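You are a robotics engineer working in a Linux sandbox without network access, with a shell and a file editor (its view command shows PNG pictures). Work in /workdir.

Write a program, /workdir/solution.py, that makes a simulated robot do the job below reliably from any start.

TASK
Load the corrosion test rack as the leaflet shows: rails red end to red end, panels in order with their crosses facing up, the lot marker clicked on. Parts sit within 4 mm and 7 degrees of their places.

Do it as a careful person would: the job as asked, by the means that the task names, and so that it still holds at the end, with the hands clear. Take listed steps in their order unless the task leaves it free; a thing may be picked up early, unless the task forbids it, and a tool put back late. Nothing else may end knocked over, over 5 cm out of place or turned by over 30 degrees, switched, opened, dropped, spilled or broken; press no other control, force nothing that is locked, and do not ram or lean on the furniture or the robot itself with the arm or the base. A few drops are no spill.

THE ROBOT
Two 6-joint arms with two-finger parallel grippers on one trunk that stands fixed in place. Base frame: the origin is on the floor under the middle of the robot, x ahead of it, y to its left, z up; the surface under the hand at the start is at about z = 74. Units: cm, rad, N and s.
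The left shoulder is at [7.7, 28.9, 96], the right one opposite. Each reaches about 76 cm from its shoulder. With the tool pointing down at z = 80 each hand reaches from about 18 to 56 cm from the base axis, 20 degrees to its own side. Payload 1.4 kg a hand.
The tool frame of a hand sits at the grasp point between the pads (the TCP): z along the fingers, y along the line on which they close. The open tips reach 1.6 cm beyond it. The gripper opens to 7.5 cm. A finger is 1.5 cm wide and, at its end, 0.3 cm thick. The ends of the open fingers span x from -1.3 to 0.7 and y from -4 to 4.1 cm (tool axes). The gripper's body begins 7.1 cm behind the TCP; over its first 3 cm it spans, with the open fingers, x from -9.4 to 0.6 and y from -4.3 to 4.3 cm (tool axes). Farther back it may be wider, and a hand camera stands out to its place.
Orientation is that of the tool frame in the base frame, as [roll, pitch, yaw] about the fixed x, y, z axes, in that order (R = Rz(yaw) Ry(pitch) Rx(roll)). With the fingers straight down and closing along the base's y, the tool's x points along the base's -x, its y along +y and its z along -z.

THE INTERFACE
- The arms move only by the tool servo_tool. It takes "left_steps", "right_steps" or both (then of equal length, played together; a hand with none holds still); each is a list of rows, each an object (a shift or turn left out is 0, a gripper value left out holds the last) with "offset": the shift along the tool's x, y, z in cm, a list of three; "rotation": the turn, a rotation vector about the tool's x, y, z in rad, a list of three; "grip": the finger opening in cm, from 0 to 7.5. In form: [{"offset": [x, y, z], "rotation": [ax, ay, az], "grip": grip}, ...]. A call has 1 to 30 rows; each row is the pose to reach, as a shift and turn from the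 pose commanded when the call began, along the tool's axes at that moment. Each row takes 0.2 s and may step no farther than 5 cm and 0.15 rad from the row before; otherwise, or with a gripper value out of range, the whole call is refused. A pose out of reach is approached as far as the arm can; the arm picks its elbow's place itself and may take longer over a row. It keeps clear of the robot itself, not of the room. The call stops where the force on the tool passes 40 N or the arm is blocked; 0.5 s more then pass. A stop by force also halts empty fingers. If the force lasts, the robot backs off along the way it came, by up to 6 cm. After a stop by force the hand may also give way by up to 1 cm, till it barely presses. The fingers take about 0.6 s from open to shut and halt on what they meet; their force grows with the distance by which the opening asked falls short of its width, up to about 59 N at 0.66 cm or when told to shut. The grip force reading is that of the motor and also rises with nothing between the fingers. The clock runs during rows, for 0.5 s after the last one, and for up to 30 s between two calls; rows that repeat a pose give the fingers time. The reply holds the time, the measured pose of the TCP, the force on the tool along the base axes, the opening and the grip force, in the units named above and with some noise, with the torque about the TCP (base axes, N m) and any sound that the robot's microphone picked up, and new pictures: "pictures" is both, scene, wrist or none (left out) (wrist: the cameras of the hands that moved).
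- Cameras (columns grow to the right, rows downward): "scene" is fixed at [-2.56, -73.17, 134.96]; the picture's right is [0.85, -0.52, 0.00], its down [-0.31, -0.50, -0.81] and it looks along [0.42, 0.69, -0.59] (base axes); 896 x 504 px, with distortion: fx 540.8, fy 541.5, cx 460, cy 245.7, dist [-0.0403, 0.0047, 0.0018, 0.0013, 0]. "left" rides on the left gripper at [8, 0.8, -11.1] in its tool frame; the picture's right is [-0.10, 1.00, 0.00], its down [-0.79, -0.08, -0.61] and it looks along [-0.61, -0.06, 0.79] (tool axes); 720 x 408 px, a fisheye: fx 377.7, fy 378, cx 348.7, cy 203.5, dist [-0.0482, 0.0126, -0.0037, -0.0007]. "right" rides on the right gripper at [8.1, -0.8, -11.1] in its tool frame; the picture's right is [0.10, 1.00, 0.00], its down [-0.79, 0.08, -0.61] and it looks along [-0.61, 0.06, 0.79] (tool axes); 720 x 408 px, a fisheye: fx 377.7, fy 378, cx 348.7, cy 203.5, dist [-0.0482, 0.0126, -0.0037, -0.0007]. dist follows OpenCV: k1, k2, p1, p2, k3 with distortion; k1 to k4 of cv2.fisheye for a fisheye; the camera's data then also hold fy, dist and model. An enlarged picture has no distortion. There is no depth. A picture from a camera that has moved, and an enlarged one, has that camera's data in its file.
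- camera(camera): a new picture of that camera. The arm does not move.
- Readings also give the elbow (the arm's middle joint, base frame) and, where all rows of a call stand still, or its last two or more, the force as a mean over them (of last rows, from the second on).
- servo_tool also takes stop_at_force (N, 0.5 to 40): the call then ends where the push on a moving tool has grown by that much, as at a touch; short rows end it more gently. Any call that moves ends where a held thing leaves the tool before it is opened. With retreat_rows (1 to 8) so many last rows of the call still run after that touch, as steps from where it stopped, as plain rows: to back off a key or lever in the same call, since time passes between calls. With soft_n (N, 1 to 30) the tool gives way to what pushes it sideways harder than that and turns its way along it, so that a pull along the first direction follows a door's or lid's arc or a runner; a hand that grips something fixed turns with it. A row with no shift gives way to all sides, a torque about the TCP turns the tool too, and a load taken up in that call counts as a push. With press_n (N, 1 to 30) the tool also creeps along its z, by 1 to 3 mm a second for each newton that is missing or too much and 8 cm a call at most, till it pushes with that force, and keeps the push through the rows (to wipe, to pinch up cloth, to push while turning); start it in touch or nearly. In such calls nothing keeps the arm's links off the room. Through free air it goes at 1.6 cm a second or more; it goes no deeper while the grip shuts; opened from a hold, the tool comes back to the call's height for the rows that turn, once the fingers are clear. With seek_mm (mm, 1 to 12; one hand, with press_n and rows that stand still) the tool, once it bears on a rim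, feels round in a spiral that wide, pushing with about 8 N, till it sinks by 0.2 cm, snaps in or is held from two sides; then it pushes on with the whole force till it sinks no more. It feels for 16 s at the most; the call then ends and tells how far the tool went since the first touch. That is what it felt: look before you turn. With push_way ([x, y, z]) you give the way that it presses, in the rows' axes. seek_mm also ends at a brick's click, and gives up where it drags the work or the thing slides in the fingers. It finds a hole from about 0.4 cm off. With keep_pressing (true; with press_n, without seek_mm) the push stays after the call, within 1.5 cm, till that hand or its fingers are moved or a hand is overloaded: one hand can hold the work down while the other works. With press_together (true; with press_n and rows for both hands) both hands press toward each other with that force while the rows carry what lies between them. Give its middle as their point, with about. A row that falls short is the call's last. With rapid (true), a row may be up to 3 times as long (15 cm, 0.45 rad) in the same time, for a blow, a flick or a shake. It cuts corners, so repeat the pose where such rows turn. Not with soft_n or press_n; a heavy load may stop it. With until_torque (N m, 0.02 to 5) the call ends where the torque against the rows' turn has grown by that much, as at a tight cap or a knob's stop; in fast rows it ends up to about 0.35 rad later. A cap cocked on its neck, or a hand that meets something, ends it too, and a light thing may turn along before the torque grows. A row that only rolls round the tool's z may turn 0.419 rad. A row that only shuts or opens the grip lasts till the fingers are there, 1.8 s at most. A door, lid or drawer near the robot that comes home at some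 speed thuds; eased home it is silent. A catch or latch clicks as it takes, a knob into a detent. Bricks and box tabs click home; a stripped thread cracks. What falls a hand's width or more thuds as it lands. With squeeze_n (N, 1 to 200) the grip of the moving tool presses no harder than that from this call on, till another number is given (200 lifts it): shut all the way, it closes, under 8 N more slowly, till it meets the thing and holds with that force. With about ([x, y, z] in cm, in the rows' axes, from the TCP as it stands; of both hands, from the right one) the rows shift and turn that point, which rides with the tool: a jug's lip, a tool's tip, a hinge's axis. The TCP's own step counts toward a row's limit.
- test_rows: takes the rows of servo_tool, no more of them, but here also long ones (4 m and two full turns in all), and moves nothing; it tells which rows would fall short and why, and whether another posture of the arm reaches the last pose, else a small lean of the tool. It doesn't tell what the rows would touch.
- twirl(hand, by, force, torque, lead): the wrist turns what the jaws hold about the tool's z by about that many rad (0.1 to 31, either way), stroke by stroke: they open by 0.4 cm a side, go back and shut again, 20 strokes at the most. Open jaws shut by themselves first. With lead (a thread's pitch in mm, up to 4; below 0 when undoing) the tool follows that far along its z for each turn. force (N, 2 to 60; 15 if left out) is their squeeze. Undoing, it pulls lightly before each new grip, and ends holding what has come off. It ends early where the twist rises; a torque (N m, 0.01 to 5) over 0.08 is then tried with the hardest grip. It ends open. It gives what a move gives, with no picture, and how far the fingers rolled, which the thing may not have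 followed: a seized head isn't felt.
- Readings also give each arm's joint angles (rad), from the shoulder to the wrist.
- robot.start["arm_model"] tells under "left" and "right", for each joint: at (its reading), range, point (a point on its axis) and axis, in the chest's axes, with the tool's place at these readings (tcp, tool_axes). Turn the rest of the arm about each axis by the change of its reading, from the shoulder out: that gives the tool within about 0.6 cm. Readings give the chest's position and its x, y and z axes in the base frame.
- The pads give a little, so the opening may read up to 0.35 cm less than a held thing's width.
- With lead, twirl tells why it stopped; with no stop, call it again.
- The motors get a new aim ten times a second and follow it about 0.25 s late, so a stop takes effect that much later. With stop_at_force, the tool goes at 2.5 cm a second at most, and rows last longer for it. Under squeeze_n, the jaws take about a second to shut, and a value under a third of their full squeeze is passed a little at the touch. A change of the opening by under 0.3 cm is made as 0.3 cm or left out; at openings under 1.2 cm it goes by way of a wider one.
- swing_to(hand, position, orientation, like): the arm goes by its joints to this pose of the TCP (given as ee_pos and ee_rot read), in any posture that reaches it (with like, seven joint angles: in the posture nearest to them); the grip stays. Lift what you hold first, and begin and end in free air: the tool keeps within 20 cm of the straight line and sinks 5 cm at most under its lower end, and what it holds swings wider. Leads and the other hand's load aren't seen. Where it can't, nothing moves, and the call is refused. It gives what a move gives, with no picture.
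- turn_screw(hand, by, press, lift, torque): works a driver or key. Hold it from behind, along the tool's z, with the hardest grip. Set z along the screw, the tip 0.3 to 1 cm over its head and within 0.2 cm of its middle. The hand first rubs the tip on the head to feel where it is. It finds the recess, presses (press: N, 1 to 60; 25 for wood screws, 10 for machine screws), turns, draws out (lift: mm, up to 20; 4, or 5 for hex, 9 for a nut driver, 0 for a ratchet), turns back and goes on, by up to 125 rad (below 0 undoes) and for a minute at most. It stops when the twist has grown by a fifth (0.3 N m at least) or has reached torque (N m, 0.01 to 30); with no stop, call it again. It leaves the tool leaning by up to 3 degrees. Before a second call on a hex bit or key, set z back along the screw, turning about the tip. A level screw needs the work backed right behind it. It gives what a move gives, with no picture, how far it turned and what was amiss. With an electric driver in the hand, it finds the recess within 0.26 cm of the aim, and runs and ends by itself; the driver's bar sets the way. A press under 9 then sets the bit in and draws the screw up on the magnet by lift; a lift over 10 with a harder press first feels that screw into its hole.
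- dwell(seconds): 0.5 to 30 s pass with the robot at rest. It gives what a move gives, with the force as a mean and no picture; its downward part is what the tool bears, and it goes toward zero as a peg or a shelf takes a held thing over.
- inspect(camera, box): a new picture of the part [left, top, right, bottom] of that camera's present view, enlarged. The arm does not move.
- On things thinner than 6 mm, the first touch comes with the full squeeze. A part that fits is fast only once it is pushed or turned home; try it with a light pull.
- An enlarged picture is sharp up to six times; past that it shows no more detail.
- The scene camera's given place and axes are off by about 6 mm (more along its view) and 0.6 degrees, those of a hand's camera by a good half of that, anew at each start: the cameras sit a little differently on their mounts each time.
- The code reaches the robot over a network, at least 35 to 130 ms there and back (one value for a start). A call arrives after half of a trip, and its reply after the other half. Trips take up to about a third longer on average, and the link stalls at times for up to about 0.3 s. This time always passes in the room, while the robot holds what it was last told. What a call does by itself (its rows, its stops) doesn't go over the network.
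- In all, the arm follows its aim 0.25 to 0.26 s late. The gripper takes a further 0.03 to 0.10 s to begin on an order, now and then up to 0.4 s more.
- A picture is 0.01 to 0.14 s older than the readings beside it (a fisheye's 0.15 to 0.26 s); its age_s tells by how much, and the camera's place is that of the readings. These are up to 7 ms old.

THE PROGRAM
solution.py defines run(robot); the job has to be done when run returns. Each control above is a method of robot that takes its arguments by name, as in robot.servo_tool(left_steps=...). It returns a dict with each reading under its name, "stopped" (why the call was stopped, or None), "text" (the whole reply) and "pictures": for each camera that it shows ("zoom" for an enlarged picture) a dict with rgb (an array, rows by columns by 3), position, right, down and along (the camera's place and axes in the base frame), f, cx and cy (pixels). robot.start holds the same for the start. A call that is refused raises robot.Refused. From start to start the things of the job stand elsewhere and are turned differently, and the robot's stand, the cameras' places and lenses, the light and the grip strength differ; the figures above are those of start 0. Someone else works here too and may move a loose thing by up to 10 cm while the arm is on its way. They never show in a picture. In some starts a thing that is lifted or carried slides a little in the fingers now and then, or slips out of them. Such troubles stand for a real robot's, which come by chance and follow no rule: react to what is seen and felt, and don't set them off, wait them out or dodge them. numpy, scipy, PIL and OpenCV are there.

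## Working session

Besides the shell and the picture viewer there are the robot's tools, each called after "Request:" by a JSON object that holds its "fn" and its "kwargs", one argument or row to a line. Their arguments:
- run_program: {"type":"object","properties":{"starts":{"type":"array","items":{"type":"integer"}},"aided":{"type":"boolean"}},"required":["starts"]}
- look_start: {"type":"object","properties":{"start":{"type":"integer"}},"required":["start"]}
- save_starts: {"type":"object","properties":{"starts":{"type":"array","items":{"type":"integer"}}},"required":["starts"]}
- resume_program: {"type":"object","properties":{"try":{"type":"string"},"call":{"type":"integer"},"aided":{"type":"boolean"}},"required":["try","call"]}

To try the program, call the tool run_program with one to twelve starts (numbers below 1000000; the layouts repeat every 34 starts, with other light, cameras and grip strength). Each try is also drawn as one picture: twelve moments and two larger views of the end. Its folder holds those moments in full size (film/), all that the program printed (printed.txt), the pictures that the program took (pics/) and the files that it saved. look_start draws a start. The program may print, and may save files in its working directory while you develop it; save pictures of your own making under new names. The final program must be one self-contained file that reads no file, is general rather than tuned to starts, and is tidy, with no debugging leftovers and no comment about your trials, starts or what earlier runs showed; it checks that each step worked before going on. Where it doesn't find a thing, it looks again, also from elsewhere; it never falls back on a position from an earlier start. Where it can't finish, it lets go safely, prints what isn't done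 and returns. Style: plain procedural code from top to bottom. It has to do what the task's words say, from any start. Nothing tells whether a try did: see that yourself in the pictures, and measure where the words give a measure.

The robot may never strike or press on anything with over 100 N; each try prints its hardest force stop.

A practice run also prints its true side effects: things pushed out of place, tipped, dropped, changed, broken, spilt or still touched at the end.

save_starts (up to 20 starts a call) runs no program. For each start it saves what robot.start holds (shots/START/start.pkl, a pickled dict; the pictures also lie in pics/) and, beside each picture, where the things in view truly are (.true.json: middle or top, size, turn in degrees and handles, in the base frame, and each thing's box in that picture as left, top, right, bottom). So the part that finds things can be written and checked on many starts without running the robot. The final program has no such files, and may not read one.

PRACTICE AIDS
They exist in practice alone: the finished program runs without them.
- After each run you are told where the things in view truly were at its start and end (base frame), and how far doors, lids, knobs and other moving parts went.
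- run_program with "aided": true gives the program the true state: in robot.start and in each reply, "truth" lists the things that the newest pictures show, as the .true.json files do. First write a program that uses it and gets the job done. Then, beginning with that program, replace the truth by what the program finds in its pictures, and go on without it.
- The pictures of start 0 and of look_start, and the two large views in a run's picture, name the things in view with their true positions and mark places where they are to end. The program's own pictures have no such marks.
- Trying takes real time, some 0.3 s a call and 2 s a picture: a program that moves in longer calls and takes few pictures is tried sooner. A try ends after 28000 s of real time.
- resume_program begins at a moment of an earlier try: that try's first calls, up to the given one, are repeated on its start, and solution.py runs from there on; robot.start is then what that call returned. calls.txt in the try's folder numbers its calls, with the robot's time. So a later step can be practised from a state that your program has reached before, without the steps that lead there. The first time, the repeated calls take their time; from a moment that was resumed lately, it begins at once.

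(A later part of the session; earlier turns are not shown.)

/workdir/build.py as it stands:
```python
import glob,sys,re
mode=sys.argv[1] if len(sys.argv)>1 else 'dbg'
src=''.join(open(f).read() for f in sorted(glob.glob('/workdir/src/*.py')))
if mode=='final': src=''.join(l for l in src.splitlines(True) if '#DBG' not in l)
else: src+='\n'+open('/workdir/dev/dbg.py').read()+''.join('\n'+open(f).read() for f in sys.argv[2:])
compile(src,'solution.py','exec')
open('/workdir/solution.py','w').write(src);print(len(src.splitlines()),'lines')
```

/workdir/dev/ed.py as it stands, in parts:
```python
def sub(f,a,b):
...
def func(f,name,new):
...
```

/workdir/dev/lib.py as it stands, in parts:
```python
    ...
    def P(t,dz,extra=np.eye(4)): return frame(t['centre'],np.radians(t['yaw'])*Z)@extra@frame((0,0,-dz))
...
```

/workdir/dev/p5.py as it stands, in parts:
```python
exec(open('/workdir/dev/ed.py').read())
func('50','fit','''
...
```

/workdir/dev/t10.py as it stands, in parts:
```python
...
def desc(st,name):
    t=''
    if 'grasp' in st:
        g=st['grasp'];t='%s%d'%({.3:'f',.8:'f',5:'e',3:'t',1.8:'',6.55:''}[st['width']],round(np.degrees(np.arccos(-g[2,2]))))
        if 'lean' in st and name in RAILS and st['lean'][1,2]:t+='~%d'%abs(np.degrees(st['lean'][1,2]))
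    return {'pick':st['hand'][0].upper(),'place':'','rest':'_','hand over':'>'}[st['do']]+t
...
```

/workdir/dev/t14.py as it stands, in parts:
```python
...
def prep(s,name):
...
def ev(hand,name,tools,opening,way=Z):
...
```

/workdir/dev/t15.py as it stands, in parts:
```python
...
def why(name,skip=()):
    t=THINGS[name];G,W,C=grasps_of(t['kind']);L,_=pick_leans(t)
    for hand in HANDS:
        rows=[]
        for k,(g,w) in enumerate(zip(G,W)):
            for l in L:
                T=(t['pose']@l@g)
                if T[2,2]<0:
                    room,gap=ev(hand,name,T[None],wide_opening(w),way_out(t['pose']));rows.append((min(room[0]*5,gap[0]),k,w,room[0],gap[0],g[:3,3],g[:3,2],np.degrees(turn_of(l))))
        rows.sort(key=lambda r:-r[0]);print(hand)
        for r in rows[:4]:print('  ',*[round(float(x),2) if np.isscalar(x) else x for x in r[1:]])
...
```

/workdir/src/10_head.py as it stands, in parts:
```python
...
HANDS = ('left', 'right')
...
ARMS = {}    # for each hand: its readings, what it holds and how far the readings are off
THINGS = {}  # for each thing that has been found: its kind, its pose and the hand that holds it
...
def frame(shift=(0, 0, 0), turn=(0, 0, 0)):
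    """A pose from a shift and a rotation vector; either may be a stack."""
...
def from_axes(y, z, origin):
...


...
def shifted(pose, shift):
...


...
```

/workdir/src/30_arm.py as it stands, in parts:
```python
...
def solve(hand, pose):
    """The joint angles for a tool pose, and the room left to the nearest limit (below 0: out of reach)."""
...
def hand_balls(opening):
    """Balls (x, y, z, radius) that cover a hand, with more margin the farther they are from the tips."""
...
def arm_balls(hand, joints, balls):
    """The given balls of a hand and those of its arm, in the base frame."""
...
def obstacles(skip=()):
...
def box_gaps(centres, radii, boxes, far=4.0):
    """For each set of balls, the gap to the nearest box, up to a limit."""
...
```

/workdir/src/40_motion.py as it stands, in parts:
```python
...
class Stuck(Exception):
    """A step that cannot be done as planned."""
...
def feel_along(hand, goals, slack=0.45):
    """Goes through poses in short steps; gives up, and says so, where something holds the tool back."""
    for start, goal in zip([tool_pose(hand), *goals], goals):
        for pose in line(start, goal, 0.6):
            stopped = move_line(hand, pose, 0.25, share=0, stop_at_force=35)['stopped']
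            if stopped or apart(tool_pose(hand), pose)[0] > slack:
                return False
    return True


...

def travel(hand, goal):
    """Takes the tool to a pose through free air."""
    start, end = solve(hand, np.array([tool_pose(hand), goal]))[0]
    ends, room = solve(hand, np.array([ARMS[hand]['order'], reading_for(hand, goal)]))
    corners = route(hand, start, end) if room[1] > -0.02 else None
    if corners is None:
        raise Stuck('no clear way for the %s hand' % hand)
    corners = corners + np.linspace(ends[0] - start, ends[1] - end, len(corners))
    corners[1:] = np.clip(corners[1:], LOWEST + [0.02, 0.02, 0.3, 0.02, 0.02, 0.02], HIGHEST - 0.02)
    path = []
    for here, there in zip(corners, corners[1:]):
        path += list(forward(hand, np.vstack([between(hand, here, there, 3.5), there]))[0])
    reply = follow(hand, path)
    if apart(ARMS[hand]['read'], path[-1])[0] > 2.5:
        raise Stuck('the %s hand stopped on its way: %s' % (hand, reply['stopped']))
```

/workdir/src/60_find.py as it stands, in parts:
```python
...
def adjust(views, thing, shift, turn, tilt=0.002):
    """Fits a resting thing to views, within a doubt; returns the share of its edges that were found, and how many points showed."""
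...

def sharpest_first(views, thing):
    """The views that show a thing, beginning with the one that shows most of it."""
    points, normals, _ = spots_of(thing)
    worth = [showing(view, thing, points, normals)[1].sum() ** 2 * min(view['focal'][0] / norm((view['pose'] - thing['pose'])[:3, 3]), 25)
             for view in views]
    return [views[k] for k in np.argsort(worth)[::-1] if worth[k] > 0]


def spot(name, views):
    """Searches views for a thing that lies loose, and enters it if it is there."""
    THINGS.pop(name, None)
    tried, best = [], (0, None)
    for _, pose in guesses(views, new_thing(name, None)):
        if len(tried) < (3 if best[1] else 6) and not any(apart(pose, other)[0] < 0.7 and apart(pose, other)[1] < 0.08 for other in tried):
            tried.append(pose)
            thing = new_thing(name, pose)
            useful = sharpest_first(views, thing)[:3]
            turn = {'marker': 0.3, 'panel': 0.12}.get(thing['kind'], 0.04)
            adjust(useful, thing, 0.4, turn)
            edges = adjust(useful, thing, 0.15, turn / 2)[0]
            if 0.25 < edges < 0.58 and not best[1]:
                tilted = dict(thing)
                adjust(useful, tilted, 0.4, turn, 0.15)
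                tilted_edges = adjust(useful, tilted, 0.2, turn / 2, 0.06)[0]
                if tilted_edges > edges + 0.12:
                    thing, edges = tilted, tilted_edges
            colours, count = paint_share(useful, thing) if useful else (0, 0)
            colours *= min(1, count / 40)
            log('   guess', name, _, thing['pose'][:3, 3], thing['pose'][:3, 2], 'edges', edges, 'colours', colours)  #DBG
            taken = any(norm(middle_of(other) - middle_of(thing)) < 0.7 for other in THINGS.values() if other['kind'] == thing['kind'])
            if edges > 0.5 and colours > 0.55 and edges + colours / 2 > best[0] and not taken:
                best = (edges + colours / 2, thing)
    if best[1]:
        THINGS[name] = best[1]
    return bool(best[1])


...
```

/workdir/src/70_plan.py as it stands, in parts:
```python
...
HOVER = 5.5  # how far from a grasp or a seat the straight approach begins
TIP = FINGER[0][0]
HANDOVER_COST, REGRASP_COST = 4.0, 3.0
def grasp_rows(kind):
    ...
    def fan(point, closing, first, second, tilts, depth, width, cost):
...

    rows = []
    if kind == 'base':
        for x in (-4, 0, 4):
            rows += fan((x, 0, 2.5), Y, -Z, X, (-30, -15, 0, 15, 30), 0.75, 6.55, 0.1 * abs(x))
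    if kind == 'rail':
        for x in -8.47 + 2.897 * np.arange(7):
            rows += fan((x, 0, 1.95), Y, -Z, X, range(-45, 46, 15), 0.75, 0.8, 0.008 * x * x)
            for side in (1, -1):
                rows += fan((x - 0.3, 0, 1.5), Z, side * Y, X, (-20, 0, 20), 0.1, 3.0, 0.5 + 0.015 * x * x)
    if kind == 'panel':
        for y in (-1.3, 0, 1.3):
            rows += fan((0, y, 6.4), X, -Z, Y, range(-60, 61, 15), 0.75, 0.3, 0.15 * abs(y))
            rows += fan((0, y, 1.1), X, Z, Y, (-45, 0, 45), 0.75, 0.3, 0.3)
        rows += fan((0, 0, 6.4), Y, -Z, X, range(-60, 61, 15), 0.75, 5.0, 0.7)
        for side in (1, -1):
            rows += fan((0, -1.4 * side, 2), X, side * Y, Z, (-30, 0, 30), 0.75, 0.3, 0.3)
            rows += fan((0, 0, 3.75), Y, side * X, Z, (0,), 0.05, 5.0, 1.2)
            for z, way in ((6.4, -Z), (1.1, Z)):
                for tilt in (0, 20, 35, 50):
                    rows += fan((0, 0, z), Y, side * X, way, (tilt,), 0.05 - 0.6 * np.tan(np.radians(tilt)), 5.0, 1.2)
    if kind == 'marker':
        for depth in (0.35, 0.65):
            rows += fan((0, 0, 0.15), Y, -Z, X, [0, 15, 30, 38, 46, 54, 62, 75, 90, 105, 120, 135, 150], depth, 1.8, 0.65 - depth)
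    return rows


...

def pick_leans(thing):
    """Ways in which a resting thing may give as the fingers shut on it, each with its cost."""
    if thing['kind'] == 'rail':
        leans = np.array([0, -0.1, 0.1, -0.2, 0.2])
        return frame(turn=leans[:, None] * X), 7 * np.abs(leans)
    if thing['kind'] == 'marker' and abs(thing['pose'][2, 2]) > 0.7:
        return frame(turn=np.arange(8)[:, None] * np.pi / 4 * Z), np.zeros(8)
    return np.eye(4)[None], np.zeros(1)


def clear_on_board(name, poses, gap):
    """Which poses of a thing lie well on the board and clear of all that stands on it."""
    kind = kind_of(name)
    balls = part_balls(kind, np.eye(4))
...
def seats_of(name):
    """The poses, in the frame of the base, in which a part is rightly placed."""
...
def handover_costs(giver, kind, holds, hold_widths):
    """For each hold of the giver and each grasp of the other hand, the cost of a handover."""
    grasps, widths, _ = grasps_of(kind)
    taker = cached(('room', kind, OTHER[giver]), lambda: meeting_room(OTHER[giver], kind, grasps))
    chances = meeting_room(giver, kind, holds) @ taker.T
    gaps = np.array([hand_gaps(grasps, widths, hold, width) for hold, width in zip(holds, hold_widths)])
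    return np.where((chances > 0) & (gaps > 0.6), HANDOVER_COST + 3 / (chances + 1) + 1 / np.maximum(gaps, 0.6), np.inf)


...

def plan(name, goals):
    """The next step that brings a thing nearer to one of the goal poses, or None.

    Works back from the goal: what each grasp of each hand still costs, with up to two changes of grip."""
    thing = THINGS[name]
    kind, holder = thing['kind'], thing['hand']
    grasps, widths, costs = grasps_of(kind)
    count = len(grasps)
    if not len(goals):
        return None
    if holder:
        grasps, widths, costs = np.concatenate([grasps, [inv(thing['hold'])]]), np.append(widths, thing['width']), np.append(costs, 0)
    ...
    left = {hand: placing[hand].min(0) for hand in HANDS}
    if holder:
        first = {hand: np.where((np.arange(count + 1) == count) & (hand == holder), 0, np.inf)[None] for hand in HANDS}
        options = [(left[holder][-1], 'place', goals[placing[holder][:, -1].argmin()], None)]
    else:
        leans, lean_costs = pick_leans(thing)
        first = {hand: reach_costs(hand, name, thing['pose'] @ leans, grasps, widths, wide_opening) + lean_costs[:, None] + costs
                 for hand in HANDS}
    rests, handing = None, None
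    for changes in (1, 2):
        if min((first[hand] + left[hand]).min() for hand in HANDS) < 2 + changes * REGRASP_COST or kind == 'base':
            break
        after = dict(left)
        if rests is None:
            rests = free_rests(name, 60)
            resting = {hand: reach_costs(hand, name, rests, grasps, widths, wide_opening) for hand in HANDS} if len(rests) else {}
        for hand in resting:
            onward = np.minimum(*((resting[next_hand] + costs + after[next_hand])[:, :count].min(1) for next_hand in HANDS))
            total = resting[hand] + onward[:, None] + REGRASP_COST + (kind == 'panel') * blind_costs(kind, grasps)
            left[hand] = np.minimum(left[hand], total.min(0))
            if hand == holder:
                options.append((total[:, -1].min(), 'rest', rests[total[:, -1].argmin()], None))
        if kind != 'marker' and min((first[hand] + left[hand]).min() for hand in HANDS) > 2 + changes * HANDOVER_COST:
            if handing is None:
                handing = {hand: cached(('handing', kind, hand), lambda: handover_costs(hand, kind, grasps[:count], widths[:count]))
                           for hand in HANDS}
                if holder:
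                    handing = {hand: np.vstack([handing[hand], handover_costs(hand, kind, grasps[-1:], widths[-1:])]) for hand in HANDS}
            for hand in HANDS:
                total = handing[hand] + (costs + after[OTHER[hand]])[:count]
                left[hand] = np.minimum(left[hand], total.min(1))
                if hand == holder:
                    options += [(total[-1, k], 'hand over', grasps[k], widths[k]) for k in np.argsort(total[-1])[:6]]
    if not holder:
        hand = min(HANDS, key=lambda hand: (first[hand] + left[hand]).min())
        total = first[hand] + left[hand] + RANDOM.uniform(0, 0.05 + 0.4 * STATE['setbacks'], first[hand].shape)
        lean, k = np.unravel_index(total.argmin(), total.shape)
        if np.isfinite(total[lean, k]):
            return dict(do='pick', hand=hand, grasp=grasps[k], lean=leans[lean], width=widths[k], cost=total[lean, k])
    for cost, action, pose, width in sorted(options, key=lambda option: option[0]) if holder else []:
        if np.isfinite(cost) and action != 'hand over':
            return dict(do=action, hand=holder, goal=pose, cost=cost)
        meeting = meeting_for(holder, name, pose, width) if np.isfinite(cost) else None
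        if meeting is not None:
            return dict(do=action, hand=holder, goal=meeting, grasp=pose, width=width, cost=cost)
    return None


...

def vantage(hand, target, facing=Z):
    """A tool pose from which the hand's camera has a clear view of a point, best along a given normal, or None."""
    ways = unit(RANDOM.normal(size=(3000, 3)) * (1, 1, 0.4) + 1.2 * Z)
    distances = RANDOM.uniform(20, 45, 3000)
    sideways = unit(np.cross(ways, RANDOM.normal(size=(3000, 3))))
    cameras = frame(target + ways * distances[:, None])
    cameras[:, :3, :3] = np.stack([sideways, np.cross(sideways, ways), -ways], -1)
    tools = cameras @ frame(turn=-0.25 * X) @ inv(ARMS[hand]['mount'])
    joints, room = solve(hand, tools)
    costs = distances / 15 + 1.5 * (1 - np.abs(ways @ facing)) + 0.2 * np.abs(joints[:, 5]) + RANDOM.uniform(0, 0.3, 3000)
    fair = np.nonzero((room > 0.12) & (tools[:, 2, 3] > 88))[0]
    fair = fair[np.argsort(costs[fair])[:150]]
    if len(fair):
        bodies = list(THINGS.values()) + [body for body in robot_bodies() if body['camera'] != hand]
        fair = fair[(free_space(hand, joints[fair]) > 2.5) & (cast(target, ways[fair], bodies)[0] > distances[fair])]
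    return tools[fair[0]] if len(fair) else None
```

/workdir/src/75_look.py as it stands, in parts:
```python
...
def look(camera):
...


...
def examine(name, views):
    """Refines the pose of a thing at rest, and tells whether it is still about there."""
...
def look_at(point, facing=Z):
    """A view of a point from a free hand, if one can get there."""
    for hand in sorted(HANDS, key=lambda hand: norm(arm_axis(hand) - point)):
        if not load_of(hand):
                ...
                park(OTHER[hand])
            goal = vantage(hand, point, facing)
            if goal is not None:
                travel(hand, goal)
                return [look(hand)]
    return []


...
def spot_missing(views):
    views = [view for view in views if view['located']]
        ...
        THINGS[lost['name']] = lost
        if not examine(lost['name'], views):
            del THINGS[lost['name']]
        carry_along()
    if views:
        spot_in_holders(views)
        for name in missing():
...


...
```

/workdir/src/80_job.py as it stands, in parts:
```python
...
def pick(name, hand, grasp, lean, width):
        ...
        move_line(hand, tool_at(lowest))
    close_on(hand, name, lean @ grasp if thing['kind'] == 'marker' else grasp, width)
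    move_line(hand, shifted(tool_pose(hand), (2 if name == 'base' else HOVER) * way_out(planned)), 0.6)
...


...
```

```bash
cd /workdir && cat > dev/p6.py <<'E'
exec(open('/workdir/dev/ed.py').read())
sub('60','''            turn = {'marker': 0.3, 'panel': 0.12}.get(thing['kind'], 0.04)
            adjust(useful, thing, 0.4, turn)
            edges = adjust(useful, thing, 0.15, turn / 2)[0]
            if 0.25 < edges < 0.58 and not best[1]:
                tilted = dict(thing)
                adjust(useful, tilted, 0.4, turn, 0.15)
                tilted_edges = adjust(useful, tilted, 0.2, turn / 2, 0.06)[0]
                if tilted_edges > edges + 0.12:
                    thing, edges = tilted, tilted_edges
''','''            edges = fit_at_rest(useful, thing, not best[1])
''')
sub('60','''def sharpest_first(''','''def fit_at_rest(views, thing, may_lean=True):
    """Fits a thing as lying level or, where that matches clearly better, as leaning on something; returns the share of edges."""
    turn = {'marker': 0.3, 'panel': 0.12}.get(thing['kind'], 0.04)
    adjust(views, thing, 0.4, turn)
    edges, leaning = adjust(views, thing, 0.15, turn / 2)[0], dict(thing)
    if may_lean and 0.25 < edges < 0.8:
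        adjust(views, leaning, 0.4, turn, 0.15)
        better = adjust(views, leaning, 0.2, turn / 2, 0.06)[0]
        if better > edges + 0.1:
            thing['pose'], edges = leaning['pose'], better
    return edges


def sharpest_first(''')
sub('75','''        if not examine(lost['name'], views):
            del THINGS[lost['name']]
''','''        if not examine(lost['name'], views):
            del THINGS[lost['name']]
        elif lost['kind'] != 'base':
            fit_at_rest(sharpest_first(views, lost), lost)
''')
sub('70','''                rows += fan((x - 0.3, 0, 1.5), Z, side * Y, X, (-20, 0, 20), 0.1, 3.0, 0.5 + 0.015 * x * x)
''','''                for tilt in range(-40, 41, 20):
                    rows += fan((x - 0.3, 0, 1.5), Z, side * Y, X, [tilt], 0.1 - 0.45 * np.tan(np.radians(abs(tilt))), 3.0, 0.5 + 0.015 * x * x)
''')
sub('70','''for tilt in (0, 20, 35, 50):
                    rows += fan((0, 0, z), Y, side * X, way, (tilt,),''','''for tilt in (0, 20, 28, 35, 42, 50):
                    rows += fan((0, 0, z), Y, side * X, way, [tilt],''')
sub('70','''depth, 1.8, 0.65 - depth)
''','''depth, 1.8, 0.65 - depth)
        rows += fan((0, 0, 0), Z, X, Y, (-48, -40, -30, -15, 0, 15, 30, 40, 48), 0.3, 2.6, 0.5)
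''')
sub('70','[0, 15, 30, 38, 46, 54, 62, 75, 90, 105, 120, 135, 150]','[0, 15, 30, 38, 46, 54, 62, 75, 90, 105, 120, 130, 140, 150]')
func('70','pick_leans','''
def pick_leans(thing):
    """Ways in which a resting thing may give as the fingers shut on it, each with its cost."""
    upright, leans = abs(thing['pose'][2, 2]) > 0.7, np.array([[0], [-0.1], [0.1], [-0.2], [0.2]])
    if thing['kind'] == 'rail':
        return frame(turn=leans * X) if upright else frame(1.5 * Z, leans / 2 * X) @ frame(-1.5 * Z), 7 * np.abs(leans[:, 0])
    if thing['kind'] == 'marker' and upright:
        return frame(turn=np.arange(8)[:, None] * np.pi / 4 * Z), np.zeros(8)
    if thing['kind'] == 'marker':
        leans = np.array([[0], [-0.2], [0.2], [-0.4], [0.4], [-0.65], [0.65]])
        return frame(turn=leans * X), 25 * leans[:, 0] ** 2
    return np.eye(4)[None], np.zeros(1)
''')
sub('70','with up to two changes of grip','with up to three changes of grip')
sub('70','for changes in (1, 2):','for changes in (1, 2, 3):')
sub('80',"lean @ grasp if thing['kind'] == 'marker' else grasp","lean @ grasp if np.allclose(lean[2, 2], 1) else grasp")
# travel that may decline
sub('40','''def travel(hand, goal):
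    """Takes the tool to a pose through free air."""
''','''def try_travel(hand, goal):
    """Takes the tool to a pose through free air, and tells whether there was a way."""
''')
sub('40','''        raise Stuck('no clear way for the %s hand' % hand)
''','''        return False
''')
sub('40','''(hand, reply['stopped']))''','''(hand, reply['stopped']))
    return True


def travel(hand, goal):
    if not try_travel(hand, goal):
        raise Stuck('no clear way for the %s hand' % hand)''')
sub('70','''def vantage(hand, target, facing=Z):
    """A tool pose from which the hand's camera has a clear view of a point, best along a given normal, or None."""''','''def vantages(hand, target, facing):
    """Tool poses from which the hand's camera has a clear view of a point, best along a given normal."""''')
sub('70','return tools[fair[0]] if len(fair) else None','return tools[fair]')
sub('75','''            goal = vantage(hand, point, facing)
            if goal is not None:
                travel(hand, goal)
                return [look(hand)]
''','''            if any(try_travel(hand, goal) for goal in vantages(hand, point, facing)[:12:3]):
                return [look(hand)]
''')
E
python3 dev/p6.py && sed -i "s/1.8:'',6.55:''/1.8:'',6.55:'',2.6:'E'/; s/if 'lean' in st and name in RAILS and/if 'lean' in st and/" dev/t10.py && (python3 dev/t10.py 0 12 24 26 18 6 > my/t10a.txt & python3 dev/t10.py 29 30 31 24 24 3 22 12 > my/t10b.txt; wait; sort -n my/t10a.txt my/t10b.txt)
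```

```text
0 Rf0 Rt90>f30 Rf30 Rf45 Rf30 Lf15 Rf15 Lf30 R54 14s
3 Rf15~5 Rf0~11 Rf0 Lf60 Re30_Re15 Rf60 Rf0 Rf30 R54 1s
6 Rf0 Rf15 Rf30 Rf60 Rf30 Lf30 Rf15 Lf45 L130_R46 3s
12 Rf0 Rf15 Rf30 Rf30 Rf15 Lf15 Rf15 Lf30 L62~11 1s
12 Rf0 Rf15 Rf30 Rf30 Rf15 Lf15 Rf15 Lf30 RE90~11_R46 3s
18 L15base1.8 Lf0_Lf0 Lf15 Lf60>f45 Lf45_Rf30 Le40 Le15_Rf30 Re45>f120>f30 Le15 LE90~22_L54 5s
22 Rf15 Rf15 Rf45 Lf0 Rf30 Lf15 Rf30 Lf15 R62 1s
24 R15base2.0 Rf0 Lf15~11 Re70 Lf15!!! !!! Re45 Rf60 Re15 RE90~11_L62 3s
24 R15base2.1 Rf0 Lf15~11 Re70 Lf30!!! !!! Re45 Rf60 Rf30 RE90_R46 7s
24 R15base2.4 Rf15~5 Lf15~11 Re70 Lf15!!! !!! Re45 Rf60 Re15 RE90~11_R46 3s
26 Rf0 Rf15 Rf30 Lf15 Rf15 Lf0 Rf15 Lf15 L62~22 1s
29 Rf0 Rt90~5>f30 Rf30 Lf0 Rf30 Lf15 Rf15 Lf30 R46 13s
30 Rf0 Rf15~5 Rf15 Le30>f90>f120>f15 Re15 Rf60 Rf15 Rf30 R62 6s
31 Rf0 Rf0 Rf45 Lf0 Rf30 Lf15 Rf30 Lf15 R62~11 1s
```

```bash
cd /workdir && cat > dev/t18.py <<'E'
__name__='x';exec(open('/workdir/dev/t14.py').read())
import itertools
prep(24,'black');P=THINGS['black']['pose']
combos=np.array(list(itertools.product((5.0,5.5,6,6.4,6.8),range(0,61,4),(1,-1),(0.05,-.1))))
T=[]
for z,t,sg,d in combos:
    t=np.radians(t);way=-np.cos(t)*X-np.sin(t)*Z
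    T.append(P@from_axes(sg*Y,way,z*Z+(d-0.6*abs(np.tan(t))-TIP)*way))
T=np.array(T)
room,gaps=ev('right','black',T,6.8);sc=np.minimum(room*2,gaps);k=np.argsort(-sc)[:8]
for i in k:print('   ',combos[i],round(room[i],2),round(gaps[i],2),solve('right',T[i])[0], solve('right',shifted(T[i],HOVER*Z))[0])
# which obstacle
i=np.nonzero((combos==[6.4,20,1,.05]).all(1)|(combos==[6.4,20,-1,.05]).all(1))[0]
for i in i:
  j,r=solve('right',T[i]);c,rad=arm_balls('right',j,hand_balls(6.8));print(r)
  for b in obstacles(['black']):
    g=box_gaps(c[:,None],np.array([0.],np.float32),[b],far=20)-rad
    if g.min()<.3:print('   box',b[0][:3,3],b[1],g.min(),g.argmin(),len(g),c[g.argmin()])
prep(24,'copper');th=THINGS['copper'];goals=THINGS['base']['pose']@seats_of('copper')
p=plan('copper',goals);print(p)
th.update(hand=p['hand'],hold=inv(p['grasp']),width=p['width']);ARMS[p['hand']]['opening']=p['width']
mf=meeting_for
def meeting_for(*a):
    r=mf(*a);print('meeting',a[2][:3,3],a[2][:3,2],a[3],r is not None);return r
print(plan('copper',goals))
E
python3 dev/t18.py
```

```text
    [ 6.8 24.  -1.  -0.1] 0.03 -0.58 [ 0.19  1.39  0.58  0.1   1.03 -0.27] [ 0.19  1.33  0.47  0.27  1.03 -0.27]
    [ 6.4 24.  -1.  -0.1] 0.04 -0.58 [ 0.19  1.39  0.58  0.09  1.03 -0.27] [ 0.19  1.33  0.48  0.25  1.03 -0.27]
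    [ 5.5 24.  -1.  -0.1] 0.05 -0.58 [ 0.19  1.41  0.58  0.07  1.03 -0.27] [ 0.19  1.34  0.51  0.22  1.03 -0.27]
    [ 6.  24.  -1.  -0.1] 0.04 -0.58 [ 0.19  1.4   0.58  0.08  1.03 -0.27] [ 0.19  1.33  0.5   0.23  1.03 -0.27]
    [ 6.   24.   -1.    0.05] 0.03 -0.71 [ 0.19  1.41  0.55  0.1   1.03 -0.27] [ 0.19  1.35  0.46  0.25  1.03 -0.27]
    [ 5.5  24.   -1.    0.05] 0.04 -0.71 [ 0.19  1.42  0.55  0.09  1.03 -0.27] [ 0.19  1.35  0.48  0.23  1.03 -0.27]
    [ 6.4  24.   -1.    0.05] 0.03 -0.71 [ 0.19  1.41  0.55  0.1   1.03 -0.27] [ 0.19  1.35  0.45  0.27  1.03 -0.27]
    [ 6.8  24.   -1.    0.05] 0.02 -0.71 [ 0.19  1.4   0.55  0.11  1.03 -0.27] [ 0.19  1.35  0.43  0.28  1.03 -0.27]
-0.8369114781631528
   box [ 65.1  -18.    78.95] [0.15 2.5  3.75] -3.4686243534088135 94 109 [ 64.88 -18.32  82.13]
   box [54.55 -1.71 74.2 ] [16. 35.  1.] -0.3302704095840454 88 109 [ 64.64 -13.47  76.47]
   box [ 65.07 -18.03  75.91] [0.7  3.1  0.71] -0.6818548440933228 73 109 [ 65.55 -15.95  77.51]
0.14670412169649866
   box [ 65.1  -18.    78.95] [0.15 2.5  3.75] -0.9697684049606323 97 109 [ 63.75 -19.45  78.03]
   box [54.55 -1.71 74.2 ] [16. 35.  1.] 0.02608799934387207 97 109 [ 63.75 -19.45  78.03]
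   box [ 65.07 -18.03  75.91] [0.7  3.1  0.71] -0.9238642454147339 97 109 [ 63.75 -19.45  78.03]
{'do': 'pick', 'hand': 'left', 'grasp': array([[ 0.  ,  1.  , -0.  ,  0.  ],
       [ 0.87,  0.  , -0.5 ,  0.35],
       [-0.5 ,  0.  , -0.87,  7.01],
       [ 0.  ,  0.  ,  0.  ,  1.  ]]), 'lean': array([[1., 0., 0., 0.],
       [0., 1., 0., 0.],
       [0., 0., 1., 0.],
       [0., 0., 0., 1.]]), 'width': np.float64(0.3), 'cost': np.float64(6.548215429639785)}
meeting [1.53 0.   6.96] [-0.94 -0.   -0.34] 5.0 False
meeting [1.53 0.   7.21] [-0.88 -0.   -0.47] 5.0 False
None
```

```bash
cd /workdir && cat > dev/p7.py <<'E'
exec(open('/workdir/dev/ed.py').read())
sub('70','def plan(name, goals):','def plan(name, goals, thorough=False):')
sub('70','''        if min((first[hand] + left[hand]).min() for hand in HANDS) < 2 + changes * REGRASP_COST or kind == 'base':
''','''        if cheapest() < 2 + changes * REGRASP_COST or kind == 'base':
''')
sub('70','''        if kind != 'marker' and min((first[hand] + left[hand]).min() for hand in HANDS) > 2 + changes * HANDOVER_COST:
''','''        if kind != 'marker' and cheapest() > 2 + changes * HANDOVER_COST:
''')
sub('70','''    rests, handing = None, None
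''','''
    def cheapest():
        return np.inf if thorough else min((first[hand] + left[hand]).min() for hand in HANDS)

    rests, handing = None, None
''')
sub('70','''            return dict(do=action, hand=holder, goal=meeting, grasp=pose, width=width, cost=cost)
    return None
''','''            return dict(do=action, hand=holder, goal=meeting, grasp=pose, width=width, cost=cost)
    return plan(name, goals, True) if holder and not thorough else None
''')
sub('70','np.argsort(total[-1])[:6]','np.argsort(total[-1])[:12 if thorough else 4]')
sub('70','HANDOVER_COST + 3 / (chances + 1)','HANDOVER_COST + 6 / (chances + 1)')
E
python3 dev/p7.py && (python3 dev/t10.py 24 24 18 > my/t10a.txt & python3 dev/t10.py 30 0 29 > my/t10b.txt; wait; sort -n my/t10a.txt my/t10b.txt); python3 build.py dbg
```

```text
0 Rf0 Rt90>f45 Rf30 Rf45 Rf15 Lf15 Rf15 Lf30 R62 12s
18 L15base1.8 Lf0_Lf0 Lf15 Lf60>f45 Lf30_Rf30 Le40 Le15_Rf30 Re45>f120>f30 Le15 L75~22_L46 5s
24 R0base2.5 Rf15~5 Lf15~11 Re70 Lf15>e90_Rf30 !!! Re45 Rf60 Re15 R38~11 7s
24 R15base2.1 Rf0 Lf15~11 Re70 Lf15>e90_Rf30 !!! Re45 Rf60 Re15 R46 2s
29 Rf0 Rt90~5>f45 Rf30 Lf0 Rf30 Lf15 Rf15 Lf30 R46~11 3s
30 Rf0 Rf15~5 Rf15 Le30>f180>f90>f15 Re15 Rf60 Rf15 Rf30 R54 6s
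2065 lines
```

Request:
{"fn": "run_program", "kwargs": {
  "starts": [34,36,40,42,46,52,64,65],
  "aided": true
}}

```text
start 34: the program ran to its end; ended at 160 s after 69 calls; force stops 0; side effects: none; picture: runs/020_start34/film.png
truly, at the start (base frame, cm): panel rack base middle [41.8, -13.0, 77.4], turned -90.0 degrees; slotted rail middle [28.3, -15.3, 76.7], turned -78.0 degrees; slotted rail middle [58.6, -8.6, 74.4], turned 82.0 degrees; zinc plated test panel middle [42.6, -40.0, 78.9], turned 180.0 degrees; copper plated test panel middle [50.0, 5.9, 78.9], turned 0.0 degrees; black oxide test panel middle [49.7, -32.1, 78.9], turned 180.0 degrees; blue painted test panel middle [43.0, 14.0, 78.9], turned 180.0 degrees; yellow painted test panel middle [35.7, -32.0, 78.9], turned 0.0 degrees; green painted test panel middle [36.0, 6.0, 78.9], turned 180.0 degrees; lot marker middle [27.3, -44.2, 76.1], turned -47.0 degrees; corrosion test kit board middle [39.8, -13.0, 75.3], turned -90.0 degrees; red banana plug middle [50.2, 24.5, 74.6], turned -90.0 degrees; red banana plug middle [50.2, 28.5, 74.6], turned -90.0 degrees; leaflet middle [72.1, -8.9, 87.3], turned -99.0 degrees; yellow banana plug middle [50.2, 33.0, 74.6], turned -90.0 degrees
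truly, at the end (base frame, cm): panel rack base middle [41.8, -13.0, 77.4], turned -90.0 degrees; slotted rail middle [28.3, -15.3, 76.7], turned -78.0 degrees; slotted rail middle [42.6, 6.0, 75.6], turned 45.0 degrees; zinc plated test panel middle [42.6, -40.0, 78.9], turned 180.0 degrees; copper plated test panel middle [50.0, 5.9, 78.9], turned 0.0 degrees; black oxide test panel middle [49.7, -32.1, 78.9], turned 180.0 degrees; blue painted test panel middle [43.0, 14.0, 78.9], turned 180.0 degrees; yellow painted test panel middle [35.7, -32.0, 78.9], turned 0.0 degrees; green painted test panel middle [36.0, 6.0, 78.9], turned 180.0 degrees; lot marker middle [27.3, -44.2, 76.1], turned -47.0 degrees; yellow banana plug middle [50.2, 37.0, 74.6], turned -90.0 degrees; yellow banana plug middle [50.2, 33.0, 74.6], turned -90.0 degrees
setback first rail no clear way for the right hand
setback first rail no clear way for the right hand
setback first rail no clear way for the right hand
setback first rail no clear way for the right hand
setback first rail no clear way for the right hand
setback first rail no clear way for the right hand
setback first rail no clear way for the right hand
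setback first rail no clear way for the right hand
Stopped: no clear way for the right hand. Not done: first rail, second rail, zinc, copper, black, blue, yellow, green, marker.

start 36: the program ran to its end; ended at 636 s after 417 calls; force stops 0; side effects: none; picture: runs/020_start36/film.png
truly, at the start (base frame, cm): panel rack base middle [42.2, -19.2, 77.4], turned -89.0 degrees; slotted rail middle [32.7, -19.3, 76.7], turned -89.0 degrees; slotted rail middle [51.7, -19.2, 76.7], turned 91.0 degrees; zinc plated test panel middle [43.5, -46.2, 78.9], turned -179.0 degrees; copper plated test panel middle [50.0, -0.2, 78.9], turned 1.0 degrees; black oxide test panel middle [50.4, -38.2, 78.9], turned -179.0 degrees; blue painted test panel middle [43.0, 7.8, 78.9], turned -179.0 degrees; yellow painted test panel middle [36.4, -38.3, 78.9], turned 1.0 degrees; green painted test panel middle [36.0, -0.3, 78.9], turned -179.0 degrees; lot marker middle [28.5, -39.3, 76.1], turned 97.0 degrees; corrosion test kit board middle [40.2, -19.3, 75.3], turned -89.0 degrees; red banana plug middle [50.2, 19.5, 74.6], turned -90.0 degrees; red banana plug middle [50.2, 23.5, 74.6], turned -90.0 degrees; yellow banana plug middle [50.2, 28.0, 74.6], turned -90.0 degrees; yellow banana plug middle [50.2, 32.0, 74.6], turned -90.0 degrees; leaflet middle [71.0, -10.9, 87.3], turned -85.0 degrees
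truly, at the end (base frame, cm): panel rack base middle [42.2, -19.2, 77.4], turned -89.0 degrees; slotted rail middle [43.7, -19.2, 78.2], turned -89.0 degrees; slotted rail middle [40.7, -19.3, 78.2], turned -89.0 degrees; zinc plated test panel middle [42.1, -11.0, 81.5], turned -89.0 degrees; copper plated test panel middle [42.1, -13.9, 81.5], turned -89.0 degrees; black oxide test panel middle [42.3, -16.8, 81.5], turned -89.0 degrees; blue painted test panel middle [42.4, -19.7, 81.5], turned -89.0 degrees; yellow painted test panel middle [42.3, -22.6, 81.5], turned -89.0 degrees; green painted test panel middle [42.5, -25.5, 81.5], turned -89.0 degrees; lot marker middle [42.3, -30.6, 79.9], turned -92.0 degrees
setback first rail the first rail or the base has shifted

start 40: the program ran to its end; ended at 817 s after 544 calls; force stops 0; side effects: none; picture: runs/020_start40/film.png
truly, at the start (base frame, cm): panel rack base middle [46.6, -13.3, 77.4], turned -91.0 degrees; slotted rail middle [37.1, -13.2, 76.7], turned -91.0 degrees; slotted rail middle [56.1, -13.4, 76.7], turned 89.0 degrees; zinc plated test panel middle [47.3, -40.3, 78.9], turned 179.0 degrees; copper plated test panel middle [54.9, 5.6, 78.9], turned -1.0 degrees; black oxide test panel middle [54.4, -32.4, 78.9], turned 179.0 degrees; blue painted test panel middle [47.9, 13.7, 78.9], turned 179.0 degrees; yellow painted test panel middle [40.4, -32.2, 78.9], turned -1.0 degrees; green painted test panel middle [40.9, 5.8, 78.9], turned 179.0 degrees; lot marker middle [26.0, -22.9, 74.9], turned -149.0 degrees; red banana plug middle [55.2, 24.5, 74.6], turned -90.0 degrees; red banana plug middle [55.2, 28.5, 74.6], turned -90.0 degrees; corrosion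 test kit board middle [44.6, -13.2, 75.3], turned -91.0 degrees; black banana plug middle [55.2, -52.5, 74.6], turned -90.0 degrees; black banana plug middle [55.2, -56.5, 74.6], turned -90.0 degrees; yellow banana plug middle [55.2, 33.0, 74.6], turned -90.0 degrees
truly, at the end (base frame, cm): panel rack base middle [46.4, -14.8, 77.4], turned -90.0 degrees; slotted rail middle [47.9, -14.7, 78.2], turned -90.0 degrees; slotted rail middle [44.9, -14.7, 78.2], turned -90.0 degrees; zinc plated test panel middle [46.3, -6.5, 81.5], turned -90.0 degrees; copper plated test panel middle [46.6, -9.4, 81.5], turned -90.0 degrees; black oxide test panel middle [46.6, -12.3, 81.5], turned -90.0 degrees; blue painted test panel middle [46.4, -15.2, 81.5], turned -90.0 degrees; yellow painted test panel middle [46.6, -18.1, 81.5], turned -90.0 degrees; green painted test panel middle [46.6, -21.0, 81.5], turned -90.0 degrees; lot marker middle [46.5, -26.2, 79.9], turned -30.0 degrees; black banana plug middle [55.2, -56.5, 74.6], turned -90.0 degrees; black banana plug middle [55.2, -52.5, 74.6], turned -90.0 degrees; green banana plug middle [55.2, -61.0, 74.6], turned -90.0 degrees; green banana plug middle [55.2, -65.0, 74.6], turned -90.0 degrees
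setback copper the copper did not go in
setback copper the copper did not go in
setback black the black did not go in
setback marker the marker did not go in
setback marker the marker or the base has shifted

start 42: the program ran to its end; ended at 689 s after 456 calls; force stops 0; side effects: none; picture: runs/020_start42/film.png
truly, at the start (base frame, cm): panel rack base middle [49.2, -17.5, 77.4], turned -95.0 degrees; slotted rail middle [37.3, -19.0, 76.7], turned -89.0 degrees; slotted rail middle [56.3, -18.8, 76.7], turned 91.0 degrees; zinc plated test panel middle [48.2, -45.9, 78.9], turned -179.0 degrees; copper plated test panel middle [54.6, 0.2, 78.9], turned 1.0 degrees; black oxide test panel middle [55.1, -37.8, 78.9], turned -179.0 degrees; blue painted test panel middle [47.4, 8.1, 78.9], turned -179.0 degrees; yellow painted test panel middle [41.1, -38.0, 78.9], turned 1.0 degrees; green painted test panel middle [40.6, 0.0, 78.9], turned -179.0 degrees; lot marker middle [41.1, -44.7, 76.1], turned 55.0 degrees; corrosion test kit board middle [44.8, -18.9, 75.3], turned -89.0 degrees; black banana plug middle [55.2, -57.5, 74.6], turned -90.0 degrees; black banana plug middle [55.2, -61.5, 74.6], turned -90.0 degrees; red banana plug middle [55.2, 19.5, 74.6], turned -90.0 degrees; green banana plug middle [55.2, -66.0, 74.6], turned -90.0 degrees; red banana plug middle [55.2, 23.5, 74.6], turned -90.0 degrees
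truly, at the end (base frame, cm): panel rack base middle [49.2, -17.6, 77.4], turned -95.0 degrees; slotted rail middle [50.7, -17.7, 78.2], turned -95.0 degrees; slotted rail middle [47.7, -17.5, 78.2], turned -95.0 degrees; zinc plated test panel middle [49.9, -9.4, 81.5], turned -95.0 degrees; copper plated test panel middle [49.6, -12.3, 81.5], turned -95.0 degrees; black oxide test panel middle [49.5, -15.2, 81.5], turned -95.0 degrees; blue painted test panel middle [49.2, -18.1, 81.5], turned -95.0 degrees; yellow painted test panel middle [49.0, -21.0, 81.5], turned -95.0 degrees; green painted test panel middle [48.7, -23.9, 81.5], turned -95.0 degrees; lot marker middle [48.3, -29.0, 79.9], turned -95.0 degrees; black banana plug middle [55.2, -57.5, 74.6], turned -90.0 degrees; black banana plug middle [55.2, -61.5, 74.6], turned -90.0 degrees; green banana plug middle [55.2, -66.0, 74.6], turned -90.0 degrees
setback copper the copper or the base has shifted
setback black the black or the base has shifted

start 46: the program ran to its end; ended at 698 s after 448 calls; force stops 0; side effects: none; picture: runs/020_start46/film.png
truly, at the start (base frame, cm): panel rack base middle [36.3, -14.2, 77.4], turned -88.0 degrees; slotted rail middle [26.8, -14.5, 76.7], turned -88.0 degrees; slotted rail middle [45.8, -13.8, 76.7], turned 92.0 degrees; zinc plated test panel middle [38.3, -41.1, 78.9], turned -178.0 degrees; copper plated test panel middle [43.6, 5.1, 78.9], turned 2.0 degrees; black oxide test panel middle [45.0, -32.9, 78.9], turned -178.0 degrees; blue painted test panel middle [36.3, 12.8, 78.9], turned -178.0 degrees; yellow painted test panel middle [31.0, -33.4, 78.9], turned 2.0 degrees; green painted test panel middle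 [29.6, 4.6, 78.9], turned -178.0 degrees; lot marker middle [19.1, -18.5, 76.1], turned 5.0 degrees; corrosion test kit board middle [34.3, -14.3, 75.3], turned -88.0 degrees; red banana plug middle [45.2, 24.5, 74.6], turned -90.0 degrees; red banana plug middle [45.2, 28.5, 74.6], turned -90.0 degrees; yellow banana plug middle [45.2, 33.0, 74.6], turned -90.0 degrees; yellow banana plug middle [45.2, 37.0, 74.6], turned -90.0 degrees; leaflet middle [63.3, -14.7, 87.3], turned -89.0 degrees
truly, at the end (base frame, cm): panel rack base middle [36.3, -14.3, 77.4], turned -88.0 degrees; slotted rail middle [37.8, -14.2, 78.2], turned -88.0 degrees; slotted rail middle [34.8, -14.4, 78.2], turned -88.0 degrees; zinc plated test panel middle [36.1, -6.1, 81.5], turned -88.0 degrees; copper plated test panel middle [36.2, -9.0, 81.5], turned -88.0 degrees; black oxide test panel middle [36.3, -11.9, 81.5], turned -88.0 degrees; blue painted test panel middle [36.3, -14.8, 81.5], turned -88.0 degrees; yellow painted test panel middle [36.4, -17.7, 81.5], turned -88.0 degrees; green painted test panel middle [36.6, -20.6, 81.5], turned -88.0 degrees; lot marker middle [36.7, -25.7, 79.9], turned -179.0 degrees; yellow banana plug middle [45.2, 37.0, 74.6], turned -90.0 degrees; yellow banana plug middle [45.2, 33.0, 74.6], turned -90.0 degrees; red banana plug middle [45.2, 28.5, 74.6], turned -90.0 degrees
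setback marker there is no way to bring the marker to its place
setback marker there is no way to bring the marker to its place
setback marker there is no way to bring the marker to its place
setback marker there is no way to bring the marker to its place

start 52: the program ran to its end; ended at 844 s after 547 calls; force stops 0; side effects: none; picture: runs/020_start52/film.png
truly, at the start (base frame, cm): panel rack base middle [43.0, 5.9, 77.4], turned 141.0 degrees; slotted rail middle [40.4, 28.3, 76.7], turned -50.0 degrees; slotted rail middle [48.3, 37.0, 76.7], turned 135.0 degrees; zinc plated test panel middle [61.6, 12.0, 78.9], turned -135.0 degrees; copper plated test panel middle [33.7, 49.2, 78.9], turned 45.0 degrees; black oxide test panel middle [60.8, 22.6, 78.9], turned -135.0 degrees; blue painted test panel middle [23.1, 49.8, 78.9], turned -135.0 degrees; yellow painted test panel middle [51.0, 12.6, 78.9], turned 45.0 degrees; green painted test panel middle [23.9, 39.2, 78.9], turned -135.0 degrees; lot marker middle [54.6, 12.9, 76.1], turned 149.0 degrees; corrosion test kit board middle [40.2, 28.8, 75.3], turned -45.0 degrees; red banana plug middle [21.7, 63.4, 74.6], turned -45.0 degrees; red banana plug middle [18.9, 66.3, 74.6], turned -45.0 degrees; leaflet middle [59.9, 56.0, 87.3], turned -34.0 degrees; yellow banana plug middle [15.7, 69.4, 74.6], turned -45.0 degrees; yellow banana plug middle [12.9, 72.3, 74.6], turned -45.0 degrees
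truly, at the end (base frame, cm): panel rack base middle [43.2, 7.7, 77.4], turned 136.0 degrees; slotted rail middle [44.2, 8.8, 78.2], turned 136.0 degrees; slotted rail middle [42.1, 6.6, 78.2], turned 136.0 degrees; zinc plated test panel middle [49.1, 2.0, 81.5], turned 136.0 degrees; copper plated test panel middle [47.0, 4.0, 81.5], turned 136.0 degrees; black oxide test panel middle [44.9, 6.0, 81.5], turned 136.0 degrees; blue painted test panel middle [42.7, 7.9, 81.5], turned 136.0 degrees; yellow painted test panel middle [40.7, 10.0, 81.5], turned 136.0 degrees; green painted test panel middle [38.8, 12.2, 81.5], turned 136.0 degrees; lot marker middle [35.0, 15.6, 79.9], turned 84.0 degrees; red banana plug middle [21.7, 63.4, 74.6], turned -45.0 degrees; red banana plug middle [18.9, 66.3, 74.6], turned -45.0 degrees; yellow banana plug middle [15.7, 69.4, 74.6], turned -45.0 degrees; yellow banana plug middle [12.9, 72.3, 74.6], turned -45.0 degrees; red test lead middle [31.2, 75.7, 74.3]; yellow test lead middle [25.2, 81.7, 74.3]

start 64: the program ran to its end; ended at 631 s after 446 calls; force stops 0; side effects: none; picture: runs/020_start64/film.png
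truly, at the start (base frame, cm): panel rack base middle [52.4, -17.8, 77.4], turned 92.0 degrees; slotted rail middle [40.9, -8.6, 76.7], turned -92.0 degrees; slotted rail middle [59.9, -9.1, 76.7], turned 88.0 degrees; zinc plated test panel middle [50.7, -35.9, 78.9], turned 178.0 degrees; copper plated test panel middle [58.9, 9.9, 78.9], turned -2.0 degrees; black oxide test panel middle [57.9, -28.1, 78.9], turned 178.0 degrees; blue painted test panel middle [52.2, 18.1, 78.9], turned 178.0 degrees; yellow painted test panel middle [43.9, -27.7, 78.9], turned -2.0 degrees; green painted test panel middle [45.0, 10.3, 78.9], turned 178.0 degrees; lot marker middle [33.8, -13.2, 76.1], turned -44.0 degrees; corrosion test kit board middle [48.4, -8.8, 75.3], turned -92.0 degrees; red banana plug middle [60.2, 29.5, 74.6], turned -90.0 degrees; red banana plug middle [60.2, 33.5, 74.6], turned -90.0 degrees; black banana plug middle [60.2, -47.5, 74.6], turned -90.0 degrees
truly, at the end (base frame, cm): panel rack base middle [52.4, -17.8, 77.4], turned 92.0 degrees; slotted rail middle [53.9, -17.7, 78.2], turned 92.0 degrees; slotted rail middle [50.9, -17.8, 78.2], turned 92.0 degrees; zinc plated test panel middle [52.6, -26.0, 81.5], turned 92.0 degrees; copper plated test panel middle [52.6, -23.1, 81.5], turned 92.0 degrees; black oxide test panel middle [52.5, -20.2, 81.5], turned 92.0 degrees; blue painted test panel middle [52.5, -17.3, 81.5], turned 92.0 degrees; yellow painted test panel middle [52.3, -14.4, 81.5], turned 92.0 degrees; green painted test panel middle [52.2, -11.5, 81.5], turned 92.0 degrees; lot marker middle [52.0, -6.4, 79.9], turned 138.0 degrees

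start 65: the program ran to its end; ended at 720 s after 450 calls; force stops 0; side effects: none; picture: runs/020_start65/film.png
truly, at the start (base frame, cm): panel rack base middle [37.6, -4.6, 77.4], turned -92.0 degrees; slotted rail middle [28.1, -4.3, 76.7], turned -92.0 degrees; slotted rail middle [47.1, -4.9, 76.7], turned 88.0 degrees; zinc plated test panel middle [37.6, -31.6, 78.9], turned 178.0 degrees; copper plated test panel middle [46.2, 14.1, 78.9], turned -2.0 degrees; black oxide test panel middle [44.9, -23.9, 78.9], turned 178.0 degrees; blue painted test panel middle [39.5, 22.3, 78.9], turned 178.0 degrees; yellow painted test panel middle [30.9, -23.4, 78.9], turned -2.0 degrees; green painted test panel middle [32.2, 14.6, 78.9], turned 178.0 degrees; lot marker middle [20.0, -30.0, 76.1], turned -2.0 degrees; corrosion test kit board middle [35.6, -4.5, 75.3], turned -92.0 degrees; red banana plug middle [45.2, 34.5, 74.6], turned -90.0 degrees; red banana plug middle [45.2, 38.5, 74.6], turned -90.0 degrees; yellow banana plug middle [45.2, 43.0, 74.6], turned -90.0 degrees; yellow banana plug middle [45.2, 47.0, 74.6], turned -90.0 degrees; red test lead middle [60.6, 36.5, 74.3]
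truly, at the end (base frame, cm): panel rack base middle [37.8, -3.3, 77.4], turned -92.0 degrees; slotted rail middle [39.3, -3.3, 78.2], turned -92.0 degrees; slotted rail middle [36.3, -3.2, 78.2], turned -92.0 degrees; zinc plated test panel middle [38.0, 4.9, 81.5], turned -92.0 degrees; copper plated test panel middle [38.1, 2.0, 81.5], turned -92.0 degrees; black oxide test panel middle [37.7, -0.8, 81.5], turned -92.0 degrees; blue painted test panel middle [37.7, -3.7, 81.5], turned -92.0 degrees; yellow painted test panel middle [37.8, -6.6, 81.5], turned -92.0 degrees; green painted test panel middle [37.8, -9.6, 81.5], turned -92.0 degrees; lot marker middle [37.5, -14.7, 79.9], turned -122.0 degrees; yellow banana plug middle [45.2, 47.0, 74.6], turned -90.0 degrees; yellow banana plug middle [45.2, 43.0, 74.6], turned -90.0 degrees; red banana plug middle [45.2, 38.5, 74.6], turned -90.0 degrees; red banana plug middle [45.2, 34.5, 74.6], turned -90.0 degrees
setback marker the marker did not go in
setback marker the marker or the base has shifted
```

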